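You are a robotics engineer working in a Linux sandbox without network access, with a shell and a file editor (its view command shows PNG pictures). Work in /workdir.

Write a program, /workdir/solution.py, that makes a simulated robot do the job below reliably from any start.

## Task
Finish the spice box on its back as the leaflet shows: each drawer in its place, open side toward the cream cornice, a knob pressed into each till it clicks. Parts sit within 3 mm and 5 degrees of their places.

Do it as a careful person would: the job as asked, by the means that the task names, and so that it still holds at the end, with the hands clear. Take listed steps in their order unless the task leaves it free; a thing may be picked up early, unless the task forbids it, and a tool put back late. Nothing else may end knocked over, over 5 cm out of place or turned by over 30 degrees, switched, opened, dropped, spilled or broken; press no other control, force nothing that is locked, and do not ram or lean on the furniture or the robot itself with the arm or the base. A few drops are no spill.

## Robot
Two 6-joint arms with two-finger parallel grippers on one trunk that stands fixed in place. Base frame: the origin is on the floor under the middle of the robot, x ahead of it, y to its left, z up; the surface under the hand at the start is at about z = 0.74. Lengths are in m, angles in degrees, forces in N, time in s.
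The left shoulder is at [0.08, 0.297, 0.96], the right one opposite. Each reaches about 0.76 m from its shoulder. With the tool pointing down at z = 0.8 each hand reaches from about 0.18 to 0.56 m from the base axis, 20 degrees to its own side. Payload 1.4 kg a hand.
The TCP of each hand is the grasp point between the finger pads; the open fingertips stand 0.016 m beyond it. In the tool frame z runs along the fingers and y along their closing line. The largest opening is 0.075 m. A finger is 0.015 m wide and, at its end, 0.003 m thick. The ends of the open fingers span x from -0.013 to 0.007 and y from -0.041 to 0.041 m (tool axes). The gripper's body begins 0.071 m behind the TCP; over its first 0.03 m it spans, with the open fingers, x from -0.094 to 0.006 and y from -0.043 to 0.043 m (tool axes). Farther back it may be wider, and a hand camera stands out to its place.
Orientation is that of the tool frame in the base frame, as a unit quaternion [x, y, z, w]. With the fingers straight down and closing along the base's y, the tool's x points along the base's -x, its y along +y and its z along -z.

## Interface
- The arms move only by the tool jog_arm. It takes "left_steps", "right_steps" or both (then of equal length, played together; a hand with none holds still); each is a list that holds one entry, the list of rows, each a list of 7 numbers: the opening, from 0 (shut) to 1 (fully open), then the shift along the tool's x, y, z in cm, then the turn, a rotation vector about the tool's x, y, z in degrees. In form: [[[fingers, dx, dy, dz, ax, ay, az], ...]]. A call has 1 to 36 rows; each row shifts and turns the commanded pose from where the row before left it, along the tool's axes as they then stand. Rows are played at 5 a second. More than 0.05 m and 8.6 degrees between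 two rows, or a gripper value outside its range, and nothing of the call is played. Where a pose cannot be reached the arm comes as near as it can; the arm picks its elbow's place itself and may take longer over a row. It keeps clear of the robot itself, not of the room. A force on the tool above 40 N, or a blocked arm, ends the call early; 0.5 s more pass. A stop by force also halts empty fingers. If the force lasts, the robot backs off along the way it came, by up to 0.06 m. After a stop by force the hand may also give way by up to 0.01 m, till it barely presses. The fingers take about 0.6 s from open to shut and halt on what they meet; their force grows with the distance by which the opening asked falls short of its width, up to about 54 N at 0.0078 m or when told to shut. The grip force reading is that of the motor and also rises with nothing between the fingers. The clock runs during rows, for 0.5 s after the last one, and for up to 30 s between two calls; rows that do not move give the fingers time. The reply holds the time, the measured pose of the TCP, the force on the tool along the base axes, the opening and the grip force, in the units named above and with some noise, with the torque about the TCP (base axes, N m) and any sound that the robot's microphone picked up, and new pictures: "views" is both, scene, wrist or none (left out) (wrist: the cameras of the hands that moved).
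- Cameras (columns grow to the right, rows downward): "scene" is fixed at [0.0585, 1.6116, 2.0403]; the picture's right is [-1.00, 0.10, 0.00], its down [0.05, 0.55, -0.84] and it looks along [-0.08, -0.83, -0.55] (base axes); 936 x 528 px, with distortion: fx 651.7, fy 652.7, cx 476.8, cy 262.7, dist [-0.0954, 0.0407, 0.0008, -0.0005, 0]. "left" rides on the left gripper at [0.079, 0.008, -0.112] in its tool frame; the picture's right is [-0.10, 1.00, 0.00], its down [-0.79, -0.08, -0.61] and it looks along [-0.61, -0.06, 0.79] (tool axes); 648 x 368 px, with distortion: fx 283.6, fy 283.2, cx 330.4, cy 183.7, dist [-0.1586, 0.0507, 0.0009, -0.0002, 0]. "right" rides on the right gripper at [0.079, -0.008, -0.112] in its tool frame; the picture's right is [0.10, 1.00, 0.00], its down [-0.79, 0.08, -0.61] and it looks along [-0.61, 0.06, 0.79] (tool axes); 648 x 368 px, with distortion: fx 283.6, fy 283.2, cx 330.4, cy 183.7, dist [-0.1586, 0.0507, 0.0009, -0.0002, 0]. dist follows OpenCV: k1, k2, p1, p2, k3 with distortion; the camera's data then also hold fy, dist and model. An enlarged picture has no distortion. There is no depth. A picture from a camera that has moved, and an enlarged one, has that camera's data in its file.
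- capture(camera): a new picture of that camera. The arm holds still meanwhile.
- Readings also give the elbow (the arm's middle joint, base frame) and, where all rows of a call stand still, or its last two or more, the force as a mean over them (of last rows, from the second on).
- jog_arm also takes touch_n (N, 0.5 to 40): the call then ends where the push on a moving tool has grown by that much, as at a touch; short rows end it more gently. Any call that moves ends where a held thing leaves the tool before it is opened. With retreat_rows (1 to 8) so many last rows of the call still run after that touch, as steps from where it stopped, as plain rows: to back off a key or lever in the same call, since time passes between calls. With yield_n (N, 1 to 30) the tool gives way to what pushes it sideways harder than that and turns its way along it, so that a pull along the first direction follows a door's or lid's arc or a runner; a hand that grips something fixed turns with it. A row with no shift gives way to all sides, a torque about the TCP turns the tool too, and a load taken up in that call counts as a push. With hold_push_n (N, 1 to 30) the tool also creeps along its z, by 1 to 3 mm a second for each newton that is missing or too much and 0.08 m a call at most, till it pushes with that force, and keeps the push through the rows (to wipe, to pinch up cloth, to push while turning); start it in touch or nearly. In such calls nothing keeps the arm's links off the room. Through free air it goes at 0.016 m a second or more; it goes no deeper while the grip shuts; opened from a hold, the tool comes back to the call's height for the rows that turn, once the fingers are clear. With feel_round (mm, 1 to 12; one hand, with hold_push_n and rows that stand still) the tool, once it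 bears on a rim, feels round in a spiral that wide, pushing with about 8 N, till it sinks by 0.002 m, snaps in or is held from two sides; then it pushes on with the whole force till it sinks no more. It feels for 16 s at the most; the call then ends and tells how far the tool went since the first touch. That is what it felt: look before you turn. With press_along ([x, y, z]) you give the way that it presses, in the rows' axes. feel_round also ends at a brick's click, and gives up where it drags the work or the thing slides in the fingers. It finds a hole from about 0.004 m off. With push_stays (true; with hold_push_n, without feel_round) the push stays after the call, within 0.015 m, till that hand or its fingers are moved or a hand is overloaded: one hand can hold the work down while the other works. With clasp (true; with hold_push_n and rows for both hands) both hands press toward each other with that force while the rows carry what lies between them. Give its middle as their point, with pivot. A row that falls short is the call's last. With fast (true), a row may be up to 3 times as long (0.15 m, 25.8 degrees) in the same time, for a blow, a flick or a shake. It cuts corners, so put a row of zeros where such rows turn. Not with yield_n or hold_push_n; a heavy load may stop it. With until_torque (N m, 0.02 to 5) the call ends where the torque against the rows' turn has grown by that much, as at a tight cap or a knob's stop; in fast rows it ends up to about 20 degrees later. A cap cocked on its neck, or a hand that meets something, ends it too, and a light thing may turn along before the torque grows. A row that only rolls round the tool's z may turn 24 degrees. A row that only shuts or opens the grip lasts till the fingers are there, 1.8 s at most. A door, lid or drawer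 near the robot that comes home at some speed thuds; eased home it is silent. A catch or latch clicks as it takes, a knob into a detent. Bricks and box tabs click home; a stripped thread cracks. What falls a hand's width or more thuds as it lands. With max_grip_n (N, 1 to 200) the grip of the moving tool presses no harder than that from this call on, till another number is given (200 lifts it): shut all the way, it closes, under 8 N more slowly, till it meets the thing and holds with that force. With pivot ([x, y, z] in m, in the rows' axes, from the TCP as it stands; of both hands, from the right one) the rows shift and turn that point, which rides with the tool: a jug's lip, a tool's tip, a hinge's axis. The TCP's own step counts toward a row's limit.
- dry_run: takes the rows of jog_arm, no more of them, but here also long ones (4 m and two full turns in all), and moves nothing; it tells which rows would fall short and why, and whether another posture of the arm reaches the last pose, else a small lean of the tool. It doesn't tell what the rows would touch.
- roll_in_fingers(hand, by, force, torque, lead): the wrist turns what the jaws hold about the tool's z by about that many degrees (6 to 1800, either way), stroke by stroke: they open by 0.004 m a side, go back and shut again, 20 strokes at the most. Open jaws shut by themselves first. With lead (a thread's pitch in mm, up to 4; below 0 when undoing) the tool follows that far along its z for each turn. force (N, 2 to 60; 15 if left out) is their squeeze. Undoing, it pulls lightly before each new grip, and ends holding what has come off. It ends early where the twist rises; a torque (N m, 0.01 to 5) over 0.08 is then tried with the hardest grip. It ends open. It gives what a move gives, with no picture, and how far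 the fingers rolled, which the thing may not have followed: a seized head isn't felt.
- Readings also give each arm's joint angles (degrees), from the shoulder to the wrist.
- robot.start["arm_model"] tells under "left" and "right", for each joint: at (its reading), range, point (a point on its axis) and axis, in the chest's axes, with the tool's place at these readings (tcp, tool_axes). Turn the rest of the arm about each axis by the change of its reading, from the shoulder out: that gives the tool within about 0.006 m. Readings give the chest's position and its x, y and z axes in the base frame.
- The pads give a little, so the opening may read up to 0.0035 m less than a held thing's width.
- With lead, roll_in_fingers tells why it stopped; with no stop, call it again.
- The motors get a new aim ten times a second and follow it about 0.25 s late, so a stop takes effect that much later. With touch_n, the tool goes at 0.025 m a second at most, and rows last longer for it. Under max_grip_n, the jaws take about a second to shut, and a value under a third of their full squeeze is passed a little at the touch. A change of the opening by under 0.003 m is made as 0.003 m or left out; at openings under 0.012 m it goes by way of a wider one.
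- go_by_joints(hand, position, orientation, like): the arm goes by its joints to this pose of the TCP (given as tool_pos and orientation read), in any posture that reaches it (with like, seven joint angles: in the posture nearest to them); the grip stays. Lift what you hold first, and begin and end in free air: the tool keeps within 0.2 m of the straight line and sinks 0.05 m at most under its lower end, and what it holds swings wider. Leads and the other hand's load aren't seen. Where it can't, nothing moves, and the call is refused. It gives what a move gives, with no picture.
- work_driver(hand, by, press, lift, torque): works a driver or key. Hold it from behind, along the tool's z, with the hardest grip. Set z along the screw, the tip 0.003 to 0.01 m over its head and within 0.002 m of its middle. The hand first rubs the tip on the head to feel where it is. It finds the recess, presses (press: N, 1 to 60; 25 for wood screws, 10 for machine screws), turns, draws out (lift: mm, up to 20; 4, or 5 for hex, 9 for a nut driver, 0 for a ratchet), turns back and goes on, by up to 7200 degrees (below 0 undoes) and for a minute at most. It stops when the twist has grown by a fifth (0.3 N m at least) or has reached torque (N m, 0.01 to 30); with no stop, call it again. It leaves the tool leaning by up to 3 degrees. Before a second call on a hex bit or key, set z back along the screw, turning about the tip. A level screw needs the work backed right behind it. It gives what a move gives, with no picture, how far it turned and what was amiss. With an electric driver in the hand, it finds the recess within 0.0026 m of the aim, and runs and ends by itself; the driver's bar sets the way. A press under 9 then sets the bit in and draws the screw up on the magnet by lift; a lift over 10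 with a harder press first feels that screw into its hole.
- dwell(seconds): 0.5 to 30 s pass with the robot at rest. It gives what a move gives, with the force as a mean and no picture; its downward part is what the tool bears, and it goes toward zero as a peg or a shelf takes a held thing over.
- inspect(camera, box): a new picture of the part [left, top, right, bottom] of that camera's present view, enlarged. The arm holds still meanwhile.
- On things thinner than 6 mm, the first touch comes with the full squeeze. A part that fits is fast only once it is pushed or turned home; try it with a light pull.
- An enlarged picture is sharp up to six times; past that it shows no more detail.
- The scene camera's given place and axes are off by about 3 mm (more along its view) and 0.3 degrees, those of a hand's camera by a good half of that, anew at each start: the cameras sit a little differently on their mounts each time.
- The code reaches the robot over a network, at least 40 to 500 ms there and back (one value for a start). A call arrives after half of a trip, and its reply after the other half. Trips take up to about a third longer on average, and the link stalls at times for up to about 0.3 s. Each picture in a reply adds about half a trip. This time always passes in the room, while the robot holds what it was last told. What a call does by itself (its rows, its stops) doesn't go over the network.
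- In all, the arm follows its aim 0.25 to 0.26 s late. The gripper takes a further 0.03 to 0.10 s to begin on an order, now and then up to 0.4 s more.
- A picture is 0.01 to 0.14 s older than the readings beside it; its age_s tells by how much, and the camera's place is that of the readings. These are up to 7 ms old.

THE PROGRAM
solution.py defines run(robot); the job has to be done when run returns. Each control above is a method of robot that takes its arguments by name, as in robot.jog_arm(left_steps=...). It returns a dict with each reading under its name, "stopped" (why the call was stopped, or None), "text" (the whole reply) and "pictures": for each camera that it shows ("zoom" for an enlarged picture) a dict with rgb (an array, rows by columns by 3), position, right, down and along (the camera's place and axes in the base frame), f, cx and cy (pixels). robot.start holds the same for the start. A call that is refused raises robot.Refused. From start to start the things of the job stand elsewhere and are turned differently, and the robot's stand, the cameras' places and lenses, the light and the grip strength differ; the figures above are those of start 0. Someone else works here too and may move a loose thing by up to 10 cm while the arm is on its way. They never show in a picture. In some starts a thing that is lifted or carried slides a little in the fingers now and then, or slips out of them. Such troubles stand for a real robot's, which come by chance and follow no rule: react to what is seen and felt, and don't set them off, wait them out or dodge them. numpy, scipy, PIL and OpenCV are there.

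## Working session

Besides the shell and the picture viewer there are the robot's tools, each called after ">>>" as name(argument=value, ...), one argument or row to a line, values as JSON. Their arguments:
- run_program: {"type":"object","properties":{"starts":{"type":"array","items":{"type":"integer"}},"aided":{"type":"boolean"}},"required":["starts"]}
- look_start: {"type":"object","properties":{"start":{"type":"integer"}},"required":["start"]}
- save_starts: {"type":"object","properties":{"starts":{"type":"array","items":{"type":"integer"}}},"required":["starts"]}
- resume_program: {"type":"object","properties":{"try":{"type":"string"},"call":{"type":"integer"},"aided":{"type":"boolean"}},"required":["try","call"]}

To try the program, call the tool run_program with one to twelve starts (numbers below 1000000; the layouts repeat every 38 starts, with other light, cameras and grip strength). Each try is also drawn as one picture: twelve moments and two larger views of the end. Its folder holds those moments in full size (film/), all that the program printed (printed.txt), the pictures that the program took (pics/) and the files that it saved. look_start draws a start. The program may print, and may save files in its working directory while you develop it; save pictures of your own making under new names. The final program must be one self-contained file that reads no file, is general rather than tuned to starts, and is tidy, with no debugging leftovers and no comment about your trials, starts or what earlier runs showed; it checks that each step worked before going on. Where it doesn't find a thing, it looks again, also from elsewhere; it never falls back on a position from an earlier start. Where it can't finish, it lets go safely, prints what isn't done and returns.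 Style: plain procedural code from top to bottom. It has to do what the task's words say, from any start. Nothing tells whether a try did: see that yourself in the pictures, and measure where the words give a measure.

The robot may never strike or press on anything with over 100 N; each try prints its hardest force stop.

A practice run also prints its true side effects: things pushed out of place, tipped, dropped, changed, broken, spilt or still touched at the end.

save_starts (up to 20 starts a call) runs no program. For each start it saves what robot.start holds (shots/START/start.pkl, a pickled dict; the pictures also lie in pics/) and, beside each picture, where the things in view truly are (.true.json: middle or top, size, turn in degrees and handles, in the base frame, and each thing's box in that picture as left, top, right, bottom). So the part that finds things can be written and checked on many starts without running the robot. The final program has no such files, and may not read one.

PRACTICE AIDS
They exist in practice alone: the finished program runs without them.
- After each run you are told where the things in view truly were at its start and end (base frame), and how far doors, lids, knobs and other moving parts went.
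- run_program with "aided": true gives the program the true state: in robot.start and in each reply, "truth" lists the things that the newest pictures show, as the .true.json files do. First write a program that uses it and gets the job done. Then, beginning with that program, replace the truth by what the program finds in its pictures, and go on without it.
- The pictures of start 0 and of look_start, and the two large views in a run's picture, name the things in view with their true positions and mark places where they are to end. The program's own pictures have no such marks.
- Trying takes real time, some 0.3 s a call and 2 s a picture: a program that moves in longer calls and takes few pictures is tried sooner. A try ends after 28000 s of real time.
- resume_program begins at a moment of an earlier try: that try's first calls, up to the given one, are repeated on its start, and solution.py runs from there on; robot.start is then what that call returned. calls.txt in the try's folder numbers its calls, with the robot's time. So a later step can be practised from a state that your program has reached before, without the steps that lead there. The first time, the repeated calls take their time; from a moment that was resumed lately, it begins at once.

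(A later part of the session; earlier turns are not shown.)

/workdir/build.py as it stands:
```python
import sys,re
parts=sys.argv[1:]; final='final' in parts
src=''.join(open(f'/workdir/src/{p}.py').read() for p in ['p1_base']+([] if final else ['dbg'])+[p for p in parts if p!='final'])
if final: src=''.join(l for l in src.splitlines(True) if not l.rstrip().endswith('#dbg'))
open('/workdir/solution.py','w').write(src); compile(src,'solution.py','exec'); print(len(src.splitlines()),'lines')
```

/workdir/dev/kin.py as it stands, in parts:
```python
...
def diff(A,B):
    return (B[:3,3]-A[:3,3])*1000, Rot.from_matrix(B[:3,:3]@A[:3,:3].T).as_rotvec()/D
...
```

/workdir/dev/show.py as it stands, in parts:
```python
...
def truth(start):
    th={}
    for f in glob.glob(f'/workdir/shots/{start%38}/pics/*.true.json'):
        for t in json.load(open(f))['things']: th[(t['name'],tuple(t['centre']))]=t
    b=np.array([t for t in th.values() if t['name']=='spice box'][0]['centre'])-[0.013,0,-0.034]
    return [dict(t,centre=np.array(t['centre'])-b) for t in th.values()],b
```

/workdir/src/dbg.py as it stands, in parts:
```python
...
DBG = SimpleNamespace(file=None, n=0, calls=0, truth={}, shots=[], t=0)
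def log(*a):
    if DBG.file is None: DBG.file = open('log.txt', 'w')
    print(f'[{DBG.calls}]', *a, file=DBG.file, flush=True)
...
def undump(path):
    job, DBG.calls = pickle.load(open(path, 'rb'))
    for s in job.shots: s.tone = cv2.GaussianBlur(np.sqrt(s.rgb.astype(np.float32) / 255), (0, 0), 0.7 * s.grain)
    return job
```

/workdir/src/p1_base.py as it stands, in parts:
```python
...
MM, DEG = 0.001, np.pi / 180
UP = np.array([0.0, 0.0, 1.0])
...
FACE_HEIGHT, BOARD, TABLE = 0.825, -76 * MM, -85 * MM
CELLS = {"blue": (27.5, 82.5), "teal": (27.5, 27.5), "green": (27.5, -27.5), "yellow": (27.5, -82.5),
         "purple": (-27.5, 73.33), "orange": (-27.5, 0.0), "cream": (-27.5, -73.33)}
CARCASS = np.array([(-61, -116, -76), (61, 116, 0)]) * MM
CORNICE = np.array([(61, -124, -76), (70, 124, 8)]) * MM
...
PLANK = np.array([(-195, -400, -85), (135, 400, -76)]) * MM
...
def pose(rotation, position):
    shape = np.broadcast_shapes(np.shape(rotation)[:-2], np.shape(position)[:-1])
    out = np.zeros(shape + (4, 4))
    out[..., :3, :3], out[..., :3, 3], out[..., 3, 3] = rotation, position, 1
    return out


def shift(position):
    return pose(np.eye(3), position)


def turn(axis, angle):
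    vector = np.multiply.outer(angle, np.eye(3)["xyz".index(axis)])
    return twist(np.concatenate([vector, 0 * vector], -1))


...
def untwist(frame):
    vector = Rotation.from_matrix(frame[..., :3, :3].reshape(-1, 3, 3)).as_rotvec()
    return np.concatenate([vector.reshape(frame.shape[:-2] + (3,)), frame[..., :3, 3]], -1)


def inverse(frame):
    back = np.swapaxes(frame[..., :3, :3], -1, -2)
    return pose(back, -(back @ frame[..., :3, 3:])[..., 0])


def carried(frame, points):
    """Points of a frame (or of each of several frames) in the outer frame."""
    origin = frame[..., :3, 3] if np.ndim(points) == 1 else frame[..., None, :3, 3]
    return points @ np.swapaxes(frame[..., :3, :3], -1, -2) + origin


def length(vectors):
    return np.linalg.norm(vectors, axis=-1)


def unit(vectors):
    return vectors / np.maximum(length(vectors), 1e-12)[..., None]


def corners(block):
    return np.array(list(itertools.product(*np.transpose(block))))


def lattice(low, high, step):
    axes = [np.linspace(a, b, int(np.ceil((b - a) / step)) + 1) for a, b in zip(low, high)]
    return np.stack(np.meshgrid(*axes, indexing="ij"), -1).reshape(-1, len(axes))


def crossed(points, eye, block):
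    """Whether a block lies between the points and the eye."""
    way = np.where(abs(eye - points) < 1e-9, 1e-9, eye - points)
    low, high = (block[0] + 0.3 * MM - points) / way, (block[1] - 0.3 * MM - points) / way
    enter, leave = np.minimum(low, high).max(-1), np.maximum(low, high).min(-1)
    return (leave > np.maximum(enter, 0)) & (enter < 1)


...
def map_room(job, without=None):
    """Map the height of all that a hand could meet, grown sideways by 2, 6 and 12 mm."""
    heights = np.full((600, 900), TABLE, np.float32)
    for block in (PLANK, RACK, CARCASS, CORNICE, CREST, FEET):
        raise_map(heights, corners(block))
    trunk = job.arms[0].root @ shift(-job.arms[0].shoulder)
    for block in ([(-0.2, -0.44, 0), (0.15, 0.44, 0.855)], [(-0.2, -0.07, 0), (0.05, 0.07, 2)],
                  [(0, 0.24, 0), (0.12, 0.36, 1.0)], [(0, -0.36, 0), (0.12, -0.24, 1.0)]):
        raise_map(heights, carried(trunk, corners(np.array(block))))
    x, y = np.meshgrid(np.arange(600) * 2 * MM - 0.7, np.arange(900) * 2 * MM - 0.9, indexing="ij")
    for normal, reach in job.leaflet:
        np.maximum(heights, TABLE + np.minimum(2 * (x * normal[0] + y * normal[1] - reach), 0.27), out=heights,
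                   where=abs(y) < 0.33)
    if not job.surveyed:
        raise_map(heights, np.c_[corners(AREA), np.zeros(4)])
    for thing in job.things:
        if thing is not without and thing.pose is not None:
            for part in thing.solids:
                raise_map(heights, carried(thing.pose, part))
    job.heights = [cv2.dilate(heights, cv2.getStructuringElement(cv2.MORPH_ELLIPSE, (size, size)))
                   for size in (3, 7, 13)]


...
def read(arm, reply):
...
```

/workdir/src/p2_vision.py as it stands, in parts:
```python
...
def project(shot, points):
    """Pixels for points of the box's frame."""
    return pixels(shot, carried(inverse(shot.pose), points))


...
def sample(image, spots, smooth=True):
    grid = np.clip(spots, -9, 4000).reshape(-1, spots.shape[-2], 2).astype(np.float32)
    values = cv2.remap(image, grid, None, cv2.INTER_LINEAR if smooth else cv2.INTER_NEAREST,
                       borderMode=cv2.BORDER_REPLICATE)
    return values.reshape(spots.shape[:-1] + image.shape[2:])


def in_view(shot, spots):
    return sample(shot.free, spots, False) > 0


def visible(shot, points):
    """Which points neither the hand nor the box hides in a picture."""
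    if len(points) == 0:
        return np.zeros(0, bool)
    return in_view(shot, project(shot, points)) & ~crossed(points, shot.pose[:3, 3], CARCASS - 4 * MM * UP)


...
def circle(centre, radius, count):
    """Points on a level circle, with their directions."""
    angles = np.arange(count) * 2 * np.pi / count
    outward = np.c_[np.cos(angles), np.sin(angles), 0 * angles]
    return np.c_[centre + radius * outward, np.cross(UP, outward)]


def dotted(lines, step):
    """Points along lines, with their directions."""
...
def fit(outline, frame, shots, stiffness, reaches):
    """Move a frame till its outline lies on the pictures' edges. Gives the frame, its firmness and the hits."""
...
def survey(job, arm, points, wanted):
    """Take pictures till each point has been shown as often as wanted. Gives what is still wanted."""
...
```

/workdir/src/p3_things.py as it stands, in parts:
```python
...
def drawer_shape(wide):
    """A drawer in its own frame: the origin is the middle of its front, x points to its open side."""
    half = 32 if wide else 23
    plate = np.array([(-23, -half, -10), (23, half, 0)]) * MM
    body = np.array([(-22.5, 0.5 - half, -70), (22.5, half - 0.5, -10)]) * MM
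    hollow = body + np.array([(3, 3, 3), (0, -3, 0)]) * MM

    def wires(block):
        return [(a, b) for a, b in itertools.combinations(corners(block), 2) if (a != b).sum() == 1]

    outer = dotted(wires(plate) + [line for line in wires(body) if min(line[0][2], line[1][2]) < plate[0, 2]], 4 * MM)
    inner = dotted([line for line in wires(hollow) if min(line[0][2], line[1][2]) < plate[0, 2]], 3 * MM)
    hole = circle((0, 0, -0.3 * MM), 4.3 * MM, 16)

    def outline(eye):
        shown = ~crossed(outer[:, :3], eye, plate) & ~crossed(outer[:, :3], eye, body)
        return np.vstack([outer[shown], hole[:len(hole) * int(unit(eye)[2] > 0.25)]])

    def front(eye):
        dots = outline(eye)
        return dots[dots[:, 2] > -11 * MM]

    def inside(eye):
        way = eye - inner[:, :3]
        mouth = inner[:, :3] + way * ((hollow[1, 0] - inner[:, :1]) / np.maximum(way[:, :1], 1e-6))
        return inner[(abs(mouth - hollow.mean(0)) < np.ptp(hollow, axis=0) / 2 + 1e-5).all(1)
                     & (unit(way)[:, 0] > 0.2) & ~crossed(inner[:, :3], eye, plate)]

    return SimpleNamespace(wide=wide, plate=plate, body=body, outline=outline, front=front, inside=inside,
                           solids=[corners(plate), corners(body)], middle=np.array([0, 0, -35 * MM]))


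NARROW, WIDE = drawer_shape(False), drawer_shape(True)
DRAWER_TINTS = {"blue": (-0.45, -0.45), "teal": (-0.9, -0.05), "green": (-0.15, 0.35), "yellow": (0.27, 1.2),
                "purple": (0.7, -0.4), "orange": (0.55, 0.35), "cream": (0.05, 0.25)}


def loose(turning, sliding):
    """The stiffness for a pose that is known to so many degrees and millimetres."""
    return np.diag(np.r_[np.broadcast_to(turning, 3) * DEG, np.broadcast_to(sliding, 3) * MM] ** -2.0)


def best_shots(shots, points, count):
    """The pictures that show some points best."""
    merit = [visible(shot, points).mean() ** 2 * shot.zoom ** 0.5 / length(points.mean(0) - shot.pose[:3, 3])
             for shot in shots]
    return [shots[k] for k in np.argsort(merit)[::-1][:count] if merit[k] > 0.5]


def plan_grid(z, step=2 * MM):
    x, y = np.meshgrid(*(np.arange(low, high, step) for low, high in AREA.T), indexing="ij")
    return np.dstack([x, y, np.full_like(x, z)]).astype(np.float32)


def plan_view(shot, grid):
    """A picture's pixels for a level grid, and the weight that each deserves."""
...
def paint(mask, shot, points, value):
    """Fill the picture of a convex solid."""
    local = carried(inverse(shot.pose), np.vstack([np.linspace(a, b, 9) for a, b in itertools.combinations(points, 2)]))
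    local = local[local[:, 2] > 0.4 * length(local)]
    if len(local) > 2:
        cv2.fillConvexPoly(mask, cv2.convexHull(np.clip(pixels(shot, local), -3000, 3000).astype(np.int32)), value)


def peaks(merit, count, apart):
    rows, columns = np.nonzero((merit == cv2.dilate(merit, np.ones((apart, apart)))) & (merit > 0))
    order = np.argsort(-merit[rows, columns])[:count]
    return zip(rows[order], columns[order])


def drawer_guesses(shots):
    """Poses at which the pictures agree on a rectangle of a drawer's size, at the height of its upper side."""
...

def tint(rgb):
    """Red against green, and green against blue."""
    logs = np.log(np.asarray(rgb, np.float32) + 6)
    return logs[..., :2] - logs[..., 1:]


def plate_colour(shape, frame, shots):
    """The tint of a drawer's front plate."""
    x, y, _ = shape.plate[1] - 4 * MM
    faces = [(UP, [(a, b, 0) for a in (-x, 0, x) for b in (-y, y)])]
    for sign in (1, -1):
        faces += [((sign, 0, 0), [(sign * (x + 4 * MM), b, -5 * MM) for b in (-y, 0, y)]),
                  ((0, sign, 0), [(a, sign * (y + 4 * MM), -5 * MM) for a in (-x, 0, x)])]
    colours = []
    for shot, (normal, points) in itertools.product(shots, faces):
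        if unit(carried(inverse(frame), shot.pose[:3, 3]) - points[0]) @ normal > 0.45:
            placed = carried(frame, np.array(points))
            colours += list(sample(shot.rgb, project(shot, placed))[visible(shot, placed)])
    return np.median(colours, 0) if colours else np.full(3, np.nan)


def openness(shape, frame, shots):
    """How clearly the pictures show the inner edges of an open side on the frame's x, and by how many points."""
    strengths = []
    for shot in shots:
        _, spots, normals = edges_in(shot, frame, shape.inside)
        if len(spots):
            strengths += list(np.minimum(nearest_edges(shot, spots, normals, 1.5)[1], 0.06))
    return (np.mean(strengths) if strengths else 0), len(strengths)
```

View /workdir/v/a.png

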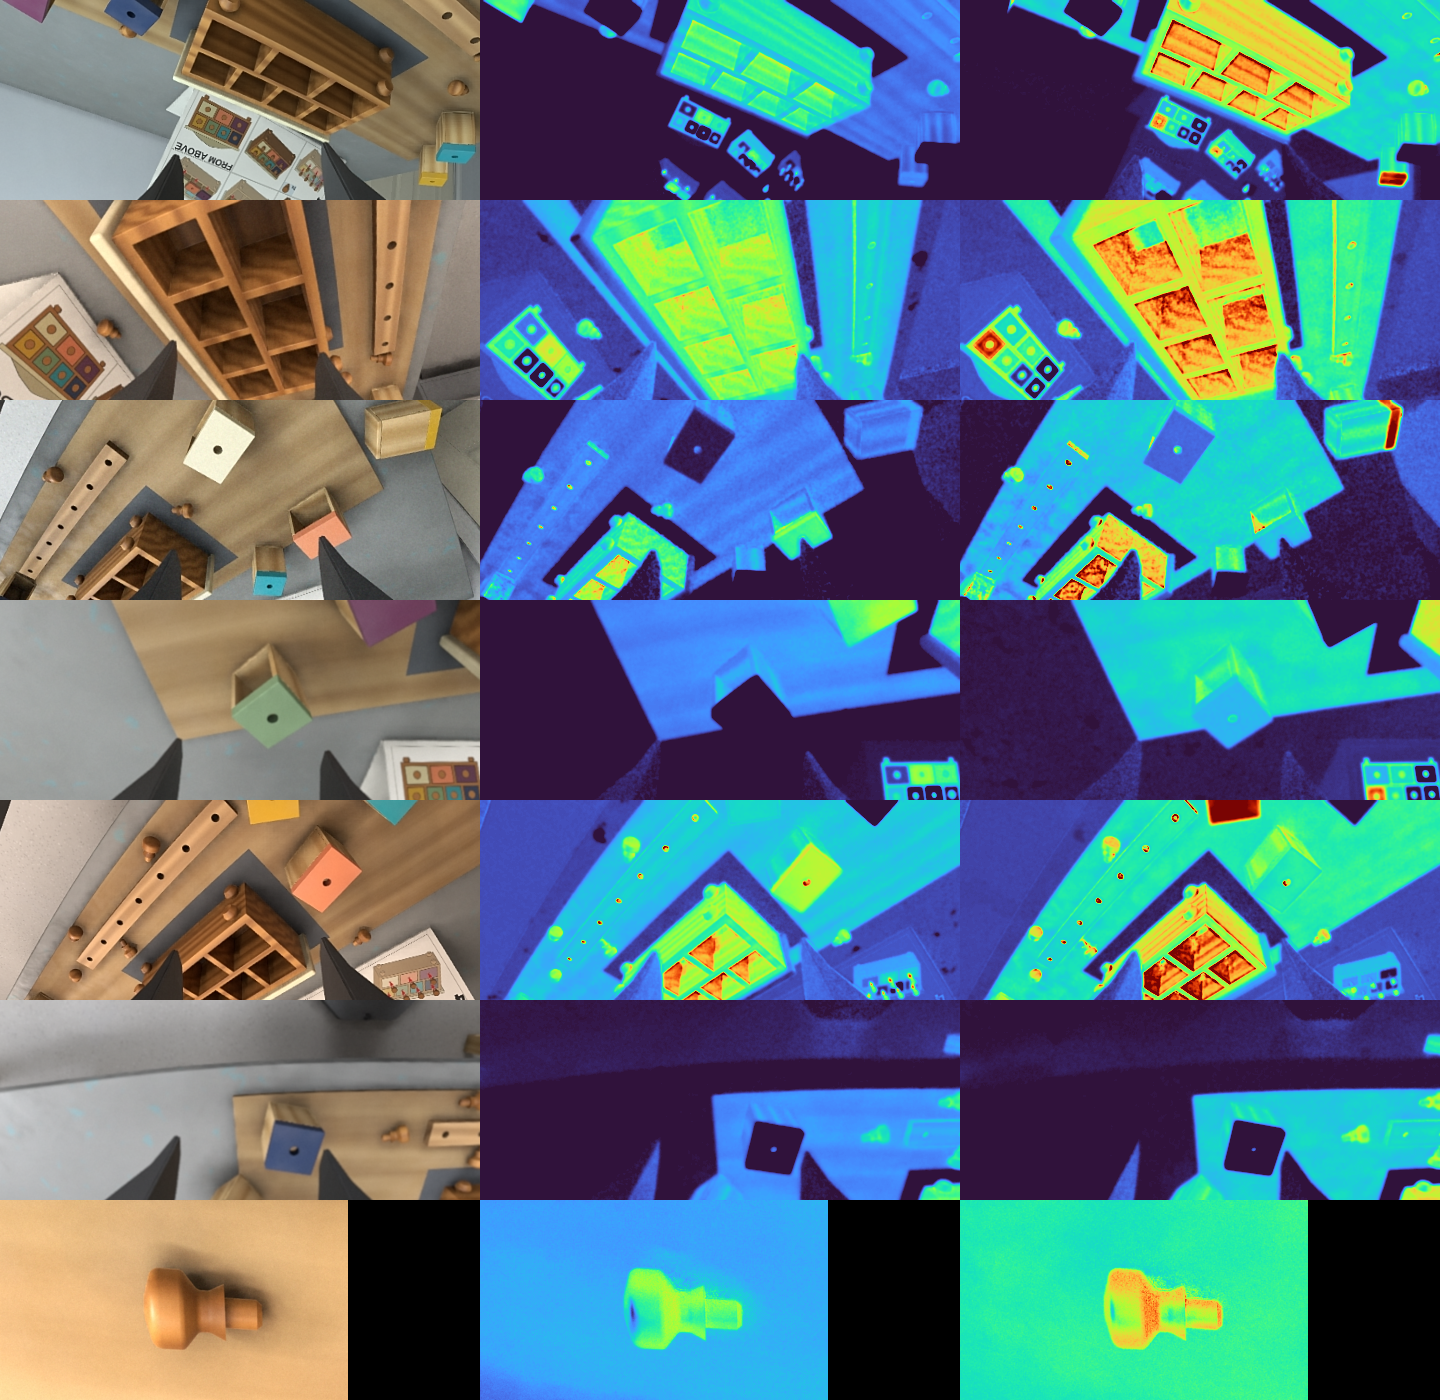

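```bash
cd /workdir; python3 - <<'E'
s=open('src/p3_things.py').read()
a=s.index('def tint(rgb)')
s=s[:a]
s=s.replace('''    hollow = body + np.array([(3, 3, 3), (0, -3, 0)]) * MM
''','').replace('''    inner = dotted([line for line in wires(hollow) if min(line[0][2], line[1][2]) < plate[0, 2]], 3 * MM)
''','')
a=s.index('    def inside(eye)'); b=s.index('    return SimpleNamespace(wide=wide')
s=s[:a]+s[b:]
s=s.replace('''    return SimpleNamespace(wide=wide, plate=plate, body=body, outline=outline, front=front, inside=inside,
                           solids=[corners(plate), corners(body)], middle=np.array([0, 0, -35 * MM]))''','''    block = np.array([(*plate[0, :2], body[0, 2]), plate[1]])
    return SimpleNamespace(plate=plate, block=block, outline=outline, front=front, solids=[corners(block)],
                           middle=block.mean(0), sides=turn("z", np.arange(0, 360, 180 if wide else 90) * DEG))''')
s=s.replace('''DRAWER_TINTS = {"blue": (-0.45, -0.45), "teal": (-0.9, -0.05), "green": (-0.15, 0.35), "yellow": (0.27, 1.2),
                "purple": (0.7, -0.4), "orange": (0.55, 0.35), "cream": (0.05, 0.25)}
''','''# The fronts' tints (red against green, green against blue), less that of the board.
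TINTS = {"blue": (-0.42, -0.7), "teal": (-1.0, -0.43), "green": (-0.37, -0.13), "yellow": (0.0, 0.65),
         "purple": (0.23, -0.64), "orange": (0.22, -0.1), "cream": (-0.18, -0.18)}
''')
s+='''def tint(rgb):
    logs = np.log(np.asarray(rgb, np.float32) + 6)
    return logs[..., :2] - logs[..., 1:]


def board_tint(shots):
    """The board's tint in one camera's pictures."""
    points = lattice((-0.12, -0.38, BOARD), (0.12, 0.38, BOARD), 0.02)
    points = points[abs(points[:, 1]) > 0.17]
    return np.median(np.vstack([tint(sample(shot.rgb, project(shot, points)))[visible(shot, points)]
                                for shot in shots]), 0)


def plate_tint(shape, frame, shots):
    x, y, _ = shape.plate[1] - 4 * MM
    faces = [(UP, [(a, b, 0) for a in (-x, 0, x) for b in (-y, y)])]
    for sign in (1, -1):
        faces += [((sign, 0, 0), [(sign * (x + 4 * MM), b, -5 * MM) for b in (-y, 0, y)]),
                  ((0, sign, 0), [(a, sign * (y + 4 * MM), -5 * MM) for a in (-x, 0, x)])]
    tints = []
    for shot, (normal, points) in itertools.product(shots, faces):
        if unit(carried(inverse(frame), shot.pose[:3, 3]) - points[0]) @ normal > 0.45:
            placed = carried(frame, np.array(points))
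            tints += list(tint(sample(shot.rgb, project(shot, placed)))[visible(shot, placed)] - shot.arm.board_tint)
    return np.median(tints, 0) if tints else np.full(2, 9.0)


def middle(thing):
    return carried(thing.pose, thing.shape.middle)


def fit_drawer(shape, frame, shots, turning=10, sliding=6):
    match = fit(shape.front, frame, shots, loose(turning, sliding), (6, 4))
    return fit(shape.outline, match.pose, shots, loose(turning, sliding), (4, 3, 2, 2))


def find_drawers(job, shots):
    """Give a pose to each lost drawer that the pictures show."""
    offers = []
    for _, shape, frames in drawer_guesses(shots)[:60]:
        for frame in frames:
            near = best_shots(shots, carried(frame, shape.solids[0]), 8)
            match = fit_drawer(shape, frame, near)
            seen = plate_tint(shape, match.pose, near)
            for drawer in job.drawers:
                unlike = length(seen - TINTS[drawer.name])
                if drawer.shape is shape and unlike < 0.35 and match.share > 0.38 and match.hits > 60:
                    offers.append((match.share - 0.5 * unlike, drawer, match.pose, seen))
    for merit, drawer, frame, seen in sorted(offers, key=lambda offer: -offer[0]):
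        place = carried(frame, drawer.shape.middle)
        if drawer.pose is None and all(other.pose is None or length(middle(other) - place) > 42 * MM
                                       for other in job.drawers):
            drawer.pose, drawer.votes = frame, np.zeros(len(drawer.shape.sides))
            log("  found", drawer.name, f"{merit:.2f}", place / MM, "tint", seen)  #dbg
    for drawer in job.drawers:
        if drawer.pose is not None and not drawer.votes.any():
            judge_sides(job, drawer, shots)


def side_points(drawer):
    """A grid over each side that may be the open one."""
    grids = []
    for side in drawer.shape.sides:
        half = drawer.shape.plate[1, 1] - 2 * MM
        y, z = np.meshgrid(np.linspace(-half, half, 20), np.linspace(-14 * MM, -65 * MM, 26))
        grids.append(carried(drawer.pose @ side, np.dstack([np.full_like(y, 22.5 * MM), y, z])))
    return np.array(grids)


def unblocked(job, points, eyes, but):
    """Which points neither the box nor another drawer hides from the eyes."""
    clear = ~crossed(points, eyes, CARCASS - 4 * MM * UP) & ~crossed(points, eyes, CORNICE)
    for other in job.drawers:
        if other is not but and other.pose is not None and not other.done:
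            back = inverse(other.pose)
            clear &= ~crossed(carried(back, points), carried(back, eyes), other.shape.block + [[-2 * MM], [2 * MM]])
    return clear


def judge_sides(job, drawer, shots):
    """Vote on the open side: a wall shows only its grain, an opening shows shaded inner corners."""
    for k, grid in enumerate(side_points(drawer)):
        normal, points = (drawer.pose @ drawer.shape.sides[k])[:3, 0], grid.reshape(-1, 3)
        for shot in shots:
            away = shot.pose[:3, 3] - points.mean(0)
            quality = min(unit(away) @ normal / 0.45, 1) * min(0.2 * shot.zoom ** 0.5 / length(away), 1)
            if quality > 0.3 and (visible(shot, points) & unblocked(job, points, shot.pose[:3, 3], drawer)).all():
                shade = 2 * np.log(sample(shot.tone, project(shot, grid)).mean(-1) + 0.03)
                shade -= shade.mean(0)
                rough = abs(shade - shade.mean(1)[:, None]).mean()
                drawer.votes[k] += quality * np.clip(np.log(rough / 0.052), -0.8, 0.8)
    best = drawer.votes.argmax()
    drawer.pose, drawer.votes = drawer.pose @ drawer.shape.sides[best], np.roll(drawer.votes, -best)


def side_known(drawer):
    facing_down = drawer.pose[2, 0] < -0.7
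    return (drawer.votes[0] - drawer.votes[1:].max() > 0.9 and drawer.votes[0] > 0.45 and drawer.votes[1:].max() < 0.2
            or drawer.votes[1:].max() < -0.5 and (facing_down or drawer.votes[0] > 0))


# ---------------------------------------------------------------- finding the knobs and the leaflet

def knob_shape():
    """A knob in its own frame: the origin is the middle of its head, the peg points along -z."""
    profile = np.array([(6.5, 0), (5.5, 6), (4.3, 9.3), (2.5, 10.5), (-2.5, 10.5), (-7.8, 5.3), (-9, 5.2),
                        (-14.3, 7.2), (-14.5, 3.9), (-23.3, 3.9), (-24.5, 2.8)]) * MM
    levels = np.arange(6.4, -24.5, -0.4) * MM
    radii = np.interp(-levels, -profile[:, 0], profile[:, 1])
    slopes = np.diff(profile[:, 1]) / np.diff(profile[:, 0])
    slopes = slopes[np.searchsorted(-profile[:, 0], -levels) - 1][1::2]
    rims = np.vstack([circle((0, 0, z), radius, int(4 * radius / MM) + 8) for z, radius in profile[1:]])

    def outline(eye):
        z, radius = levels[1::2], radii[1::2]
        cosine = (radius + slopes * (eye[2] - z)) / max(length(eye[:2]), 1e-6)
        dots = [rims]
        for sign in (1, -1):
            angle = np.arctan2(eye[1], eye[0]) + sign * np.arccos(np.clip(cosine, -1, 1))
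            outward = np.c_[np.cos(angle), np.sin(angle)]
            dots.append(np.c_[radius[:, None] * outward, z, unit(np.c_[slopes[:, None] * outward, 0 * z + 1])]
                        [abs(cosine) < 1])
        dots = np.vstack(dots)
        way = eye - dots[:, :3]
        start = (dots[:, :2] * way[:, :2]).sum(1, keepdims=True) / (way[:, :2] ** 2).sum(1, keepdims=True)
        steps = np.c_[(levels - dots[:, 2:3]) / np.where(abs(way[:, 2:]) < 1e-6, 1e-6, way[:, 2:]), -start]
        passed = dots[:, None, :3] + steps[..., None] * way[:, None]
        inside = np.interp(-passed[..., 2], -profile[:, 0], profile[:, 1], 0, 0) - length(passed[..., :2])
        return dots[inside.max(1) < 0.05 * MM]

    solids = [np.vstack([circle((0, 0, z), radius, 12)[:, :3] for z, radius in part])
              for part in (profile[1:6], profile[6:8], profile[8:])]
    return SimpleNamespace(outline=outline, solids=solids, middle=np.array([0, 0, -5 * MM]))


KNOB = knob_shape()


def redness(shot):
    """How much redder than the board each pixel is."""
    return tint(shot.tone ** 2 * 255)[..., 0] - shot.arm.board_tint[0]


def in_red(shot):
    """The picture with edges only where a knob's colour ends."""
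    red = cv2.GaussianBlur(np.clip(redness(shot), -0.05, 0.25), (0, 0), 0.5 * shot.grain)
    return SimpleNamespace(**{**vars(shot), "tone": np.dstack([0.4 * red] * 3)})


def floor_under(points):
    return np.where(((points[..., :2] > PLANK[0, :2]) & (points[..., :2] < PLANK[1, :2])).all(-1), BOARD, TABLE)


def lying_knob(place, heading, tilt=76 * DEG):
    """A knob on the board or the table, with its peg toward a heading."""
    place = np.array(place, float)
    place[..., 2] = floor_under(place) + 10.6 * MM
    return shift(place) @ turn("z", heading) @ turn("y", -tilt)


def fit_knob(frame, shots, reds, turning=15, sliding=4, reaches=(6, 4, 3)):
    match = fit(KNOB.outline, frame, reds, loose((turning, turning, 0.1), sliding), reaches)
    return fit(KNOB.outline, match.pose, shots, loose((turning, turning, 0.1), 1.5), (2, 2))


def knob_at(place, shots):
    """The best fit of a knob with its head near a place, turned any way."""
    reds = [in_red(shot) for shot in shots]
    headings = np.arange(8) * np.pi / 4
    starts = list(lying_knob([place] * 8, headings)) + [lying_knob(place, 0, np.pi) - pose(np.zeros((3, 3)), UP * 0)]
    starts[-1] = shift(starts[0][:3, 3] - 4 * MM * UP) @ turn("y", np.pi)
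    matches = [fit(KNOB.outline, start, reds, loose((20, 20, 0.1), 3), (6, 4, 3)) for start in starts]
    matches.sort(key=lambda match: -match.share)
    return max((fit_knob(match.pose, shots, reds, 10, 2, (3,)) for match in matches[:3]), key=lambda m: m.share)


def find_knobs(job, shots):
    """Give poses to lost knobs from the red spots on which the pictures agree."""
    grid = plan_grid(0)
    grid[..., 2] = floor_under(grid) + 10 * MM
    merit, total = 0, 0.15
    for shot in shots:
        covered = SimpleNamespace(**{**vars(shot), "free": shot.free.copy()})
        for drawer in job.drawers:
            if drawer.pose is not None:
                paint(covered.free, shot, carried(drawer.pose, corners(drawer.shape.block + [[-MM], [MM]])), 0)
        spots, weight = plan_view(covered, grid)
        merit, total = merit + weight * np.clip(sample(redness(shot), spots), 0, 0.2), total + weight
    merit = cv2.GaussianBlur(merit / total, (0, 0), 2.5)
    offers = []
    for row, column in peaks(merit * (merit > 0.07), 14, 9):
        place = grid[row, column].astype(float)
        near = [shot for shot in shots if unblocked(job, place, shot.pose[:3, 3], None)]
        near = best_shots(near, place + lattice((-1, -1, 0), (1, 1, 0), 1) * 12 * MM, 5)
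        match = knob_at(place, near)
        log("   spot", place / MM, f"{merit[row, column]:.3f} {match.share:.2f} {match.hits}", match.pose[:3, 3] / MM, match.pose[:3, 2])  #dbg
        if match.share > 0.5 and -3 * MM < match.pose[2, 3] - floor_under(place) - 6 * MM < 22 * MM:
            offers.append((match.share + 3 * merit[row, column], match.pose))
    for _, frame in sorted(offers, key=lambda offer: -offer[0]):
        lost = [knob for knob in job.knobs if knob.pose is None]
        if lost and all(knob.pose is None or length(middle(knob) - carried(frame, KNOB.middle)) > 15 * MM
                        for knob in job.knobs):
            lost[0].pose = frame


def find_leaflet(job, shots):
    """Place the leaflet's lower edge by where its bright sheet ends."""
    rise = np.array([np.cos(63 * DEG), 0, np.sin(63 * DEG)])
    rim = np.array([(0, y) for y in np.linspace(-0.19, 0.19, 12)]
                   + [(s, y) for s in (0.02, 0.05, 0.08) for y in (-0.21, 0.21)])
    inward = np.where(rim[:, :1] == 0, rise, -np.sign(rim[:, 1:]) * (0, 1, 0)) * 7 * MM
    points = rim[:, :1] * rise + rim[:, 1:] * (0, 1, 0)
    places = lattice((0.14, -0.16, -0.2), (0.32, 0.16, 0.2), 0.008)
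    frames = shift(np.c_[places[:, :2], np.full(len(places), TABLE)]) @ turn("z", places[:, 2] * 2)
    merit, total = 0, 5
    for shot in best_shots(shots, lattice((0.22, -0.15, TABLE), (0.22, 0.15, TABLE), 0.02), 8):
        spots = [project(shot, carried(frames, points + sign * inward)).reshape(-1, 41 * len(points), 2)
                 for sign in (1, -1)]
        light, shown = shot.tone[..., 2].copy(), in_view(shot, spots[0]) & in_view(shot, spots[1])
        step = np.clip(sample(light, spots[0]) - sample(light, spots[1]), -0.08, 0.08)
        merit = merit + (step * shown).reshape(len(frames), -1).sum(1)
        total = total + shown.reshape(len(frames), -1).sum(1)
    if np.max(merit / total) > 0.03:
        job.leaflet = frames[(merit / total).argmax()]
    log("  leaflet", np.max(merit / total), untwist(job.leaflet) * 1000)  #dbg
'''
s=s.replace('''    starts = list(lying_knob([place] * 8, headings)) + [lying_knob(place, 0, np.pi) - pose(np.zeros((3, 3)), UP * 0)]
    starts[-1] = shift(starts[0][:3, 3] - 4 * MM * UP) @ turn("y", np.pi)
''','''    starts = list(lying_knob([place] * 8, headings)) + [shift(-4 * MM * UP) @ lying_knob(place, 0, np.pi)]
''')
open('src/p3_things.py','w').write(s)
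s=open('src/p1_base.py').read()
a=s.index('    for normal, reach in job.leaflet'); b=s.index('    if not job.surveyed')
s=s[:a]+'''    x, y, _ = carried(inverse(job.leaflet), np.dstack([x, y, 0 * x])).transpose(2, 0, 1)
    sheet = (abs(y) < (0.22 if job.surveyed else 0.35)) & (x < 0.25)
    np.maximum(heights, TABLE + np.minimum(2 * (x + 5 * MM), 0.275), out=heights, where=sheet)
'''+s[b:]
s=s.replace('''    for thing in job.things:
        if thing is not without and thing.pose is not None:
            for part in thing.solids:''','''    for thing in job.drawers + job.knobs:
        if thing is not without and thing.pose is not None:
            for part in thing.shape.solids:''')
open('src/p1_base.py','w').write(s)
E
python3 build.py p2_vision p3_things t_survey; cd dev; cat >> show.py <<'E'
def fresh(job):
    job.drawers=[SimpleNamespace(name=n,shape=NARROW if x>0 else WIDE,pose=None,done=False) for n,(x,y) in CELLS.items()]
    job.knobs=[SimpleNamespace(name='knob',shape=KNOB,pose=None,done=False) for _ in range(7)]
    job.leaflet=shift((0.16,0,TABLE))
    for a in job.arms: a.board_tint=board_tint([s for s in job.shots if s.arm is a])
def compare(job,st):
    th,b=truth(st)
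    for d in job.drawers:
        t=[t for t in th if d.name in t['name']][0]
        if d.pose is None: print(d.name,'LOST'); continue
        e=(middle(d)-t['centre'])/MM; dy=(np.arctan2(d.pose[1,0],d.pose[0,0])/DEG-t['yaw']-90+180)%360-180
        print(f" {d.name}:{length(e):.1f} {dy:.0f}",d.votes,'' if side_known(d) else '?',f"t{t['tilt']}" if t['tilt'] else '',end='')
    print()
    for k in job.knobs:
        if k.pose is None: print(' LOST',end=''); continue
        c=carried(k.pose,np.array([0,0,-.009])); t=min([t for t in th if 'knob' in t['name']],key=lambda t:length(t['centre']-c))
        print((c-t['centre'])/MM,f"{(np.arctan2(k.pose[1,2],k.pose[0,2])/DEG-t['yaw'])%360:.0f} {np.arccos(k.pose[2,2])/DEG:.0f};",end='')
    print()
E
cat > t2.py <<'E'
from show import *
DBG.file=sys.stdout
for run in sys.argv[1:]:
    st=int(run.split('start')[1]); job=undump(f'../runs/{run}/survey.pkl'); fresh(job); print([a.board_tint for a in job.arms]); t=[time.time()]
    for f in (find_drawers,find_knobs,find_leaflet): f(job,job.shots); t.append(time.time())
    print(np.diff(t)); compare(job,st)
E
python3 t2.py 008_start0 008_start5 008_start13 | sed 's/  */ /g'
```

```text
1125 lines
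[array([0.12, 0.28], dtype=float32), array([0.26, 0.36], dtype=float32)]
[76] found green 0.69 [-146.98 -345.18 -40.87] tint [-0.33 -0.04]
[76] found yellow 0.64 [ 57.86 380. -40.61] tint [0.05 0.67]
[76] found purple 0.64 [ 41. -305.58 -41.17] tint [ 0.29 -0.56]
[76] found cream 0.64 [-153.73 314.52 -40.69] tint [-0.14 -0.12]
[76] found blue 0.62 [ -1.79 -185.21 -40.97] tint [-0.32 -0.6 ]
[76] found teal 0.61 [-34.94 296.36 -40.73] tint [-0.98 -0.36]
[76] found orange 0.54 [-71.76 429.73 -43.81] tint [0.3 0. ]
[76] spot [-148. 188. -66.] 0.161 0.75 510 [-150.7 187.39 -64.51] [-0.95 0.16 0.26]
[76] spot [ 44. 152. -66.] 0.158 0.79 453 [ 45.33 154.13 -64.71] [0.42 0.87 0.25]
[76] spot [-174. -52. -66.] 0.155 0.63 425 [-175.6 -50.05 -65. ] [-0.13 0.96 0.24]
[76] spot [-86. 218. -66.] 0.153 0.78 498 [-86.5 213.78 -64.86] [ 0.08 -0.97 0.24]
[76] spot [ 110. -208. -66.] 0.137 0.51 288 [ 109.86 -205.54 -66.94] [-0.7 0.68 0.23]
[76] spot [-186. -94. -66.] 0.137 0.68 431 [-186.03 -91.6 -64.73] [0.37 0.89 0.26]
[76] spot [182. 0. -75.] 0.125 0.77 425 [183.29 -3.95 -73.45] [ 0.08 -0.96 0.26]
[76] leaflet 0.07090337147084318 [ 0. 0. -208. 226.09 128. -85. ]
[12.19 3.66 1.48]
 blue:0.3 -1 [ 1.16 -0.66 0. 0. ] teal:0.5 -0 [ 0.28 -1.25 -1.66 -1.01] green:0.2 -1 [ 1.02 -0.38 0. -1.1 ] yellow:1.1 0 [ 0. -0.37 -1.79 -0.27] ? purple:0.6 -0 [0.37 0. ] ? orange:1.2 -2 [ 0. -1.06] ? t11 cream:0.9 0 [0.65 0. ] ? 
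[0.55 0.27 0.07] 146 76;[-0.18 0.5 0. ] 213 76;[-0.14 -0.08 0.15] 147 75;[0.58 0.71 0.18] 82 75;[-0.45 0.29 -0.19] 215 76;[-0.37 0.39 -0.09] 213 75;[ 1.15 -0.65 -2. ] 144 77;
[array([0.16, 0.29], dtype=float32), array([0.18, 0.31], dtype=float32)]
[76] found blue 0.68 [-148.18 -218.07 -41.12] tint [-0.33 -0.56]
[76] found cream 0.68 [-78.25 283.47 -40.86] tint [-0.14 -0.14]
[76] found teal 0.67 [128.42 190.35 -40.81] tint [-0.97 -0.36]
[76] found green 0.67 [ 74.49 -289.9 -40.79] tint [-0.31 -0.07]
[76] found purple 0.65 [ -9.95 -211.36 -40.96] tint [ 0.27 -0.53]
[76] found orange 0.61 [ 98.01 302.98 -40.95] tint [ 0.24 -0.02]
[76] found yellow 0.54 [ 52.95 448.29 -61.34] tint [0.05 0.75]
[76] spot [ -26. -156. -66.] 0.167 0.77 354 [ -26.47 -158.72 -64.97] [ 0.14 -0.96 0.26]
[76] spot [-26. 166. -66.] 0.154 0.75 438 [-26.24 166.76 -64.71] [0.52 0.81 0.27]
[76] spot [-188. 80. -66.] 0.152 0.78 376 [-188. 81.83 -65.58] [0.4 0.88 0.26]
[76] spot [-182. 342. -66.] 0.142 0.73 460 [-185.6 345.43 -64.48] [-0.48 0.84 0.27]
[76] spot [ -42. -330. -66.] 0.139 0.55 353 [ -40.67 -332.73 -64.69] [ 0.7 -0.67 0.24]
[76] spot [ -34. -272. -66.] 0.137 0.55 320 [ -35.55 -274.86 -65.92] [-0.8 -0.53 0.27]
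[76] spot [-182. -302. -66.] 0.131 0.55 363 [-184.02 -306.06 -65.3 ] [-0.8 -0.55 0.23]
[76] leaflet 0.07094420557436736 [ 0. 0. -224. 241.74 48. -85. ]
[13.91 4.33 1.22]
 blue:0.2 -0 [ 0.6 0. -0.47 0. ] ? teal:0.6 -0 [ 0. -2.16 -1.01 0. ] ? green:0.5 0 [ 1.32 0. 0. -2.03] yellow:1.4 -131 [ 0. 0. -0.57 -2.78] ? t90 purple:0.4 -0 [0.36 0. ] ? orange:1.4 -1 [1.97 0. ] cream:0.6 -1 [ 0.41 -1.06] 
[ 0.26 -0.12 -0.28] 213 75;[-0.63 -0.05 -0.95] 146 75;[ 0.12 -0.56 -0.13] 148 74;[-0.29 -0.09 0.09] 214 74;[-0.02 0.28 0.14] 147 76;[ 0.68 -0.05 -1.31] 214 75;[ 0.19 -0.1 -0.4 ] 147 77;
[array([0.27, 0.36], dtype=float32), array([0.19, 0.29], dtype=float32)]
[76] found purple 0.74 [ 60.51 -293.25 -40.88] tint [ 0.29 -0.57]
[76] found orange 0.65 [-28.04 204.22 -40.83] tint [ 0.25 -0.01]
[76] found yellow 0.64 [-134.07 215.07 -40.85] tint [0.04 0.73]
[76] found blue 0.57 [-161.12 -344.57 -41.45] tint [-0.31 -0.58]
[76] found teal 0.53 [-64.24 304.05 -41.02] tint [-0.96 -0.37]
[76] found cream 0.46 [ 54.7 454.63 -62.95] tint [-0.14 -0.12]
[76] found green 0.40 [ -67.69 -412.71 -42.76] tint [-0.33 -0.01]
[76] spot [-174. 72. -66.] 0.160 0.62 371 [-176.65 74.66 -65.18] [-0.34 0.91 0.25]
[76] spot [-184. -118. -66.] 0.155 0.65 428 [-185.66 -115.49 -64.91] [-0.15 0.95 0.29]
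[76] spot [128. 192. -66.] 0.154 0.61 356 [125.67 195.19 -65.1 ] [-0.43 0.86 0.26]
[76] spot [-146. -208. -66.] 0.153 0.69 449 [-147.03 -205.95 -64.42] [-0.32 0.91 0.27]
[76] spot [-106. -88. -66.] 0.146 0.53 354 [-103.1 -89.71 -64.84] [ 0.92 -0.29 0.27]
[76] spot [ -14. -280. -66.] 0.140 0.62 397 [ -12.19 -280.24 -64.86] [0.69 0.68 0.27]
[76] spot [128. -66. -66.] 0.133 0.73 273 [133.07 -63.24 -64.8 ] [0.54 0.8 0.25]
[76] leaflet 0.07661017725023173 [ 0. 0. -16. 202.61 80. -85. ]
[11.09 3.49 1.08]
 blue:0.7 -0 [ 0.29 -1.09 -0.35 0. ] ? teal:0.2 0 [ 0. -0.28 0. -0.16] ? green:1.8 -5 [ 1.08 -1.87 -0.26 0. ] t17 yellow:0.2 -1 [ 2.2 -1.44 -0.9 -0.92] purple:0.6 0 [ 0.11 -0.26] ? orange:0.3 1 [ 0.65 -0.65] cream:1.2 -8 [0.7 0. ] ? t90
[-0.16 -0.13 0.15] 213 74;[239.17 16.54 -0.02] 218 76;[-0.32 -0.01 -0.48] 213 73;[ 0.39 -0.5 -0.44] 211 75;[ 0.57 0.43 -0.44] 148 75;[-0.39 -0.31 -0.25] 215 75;[-0.36 -0.08 -0.26] 144 74;
```

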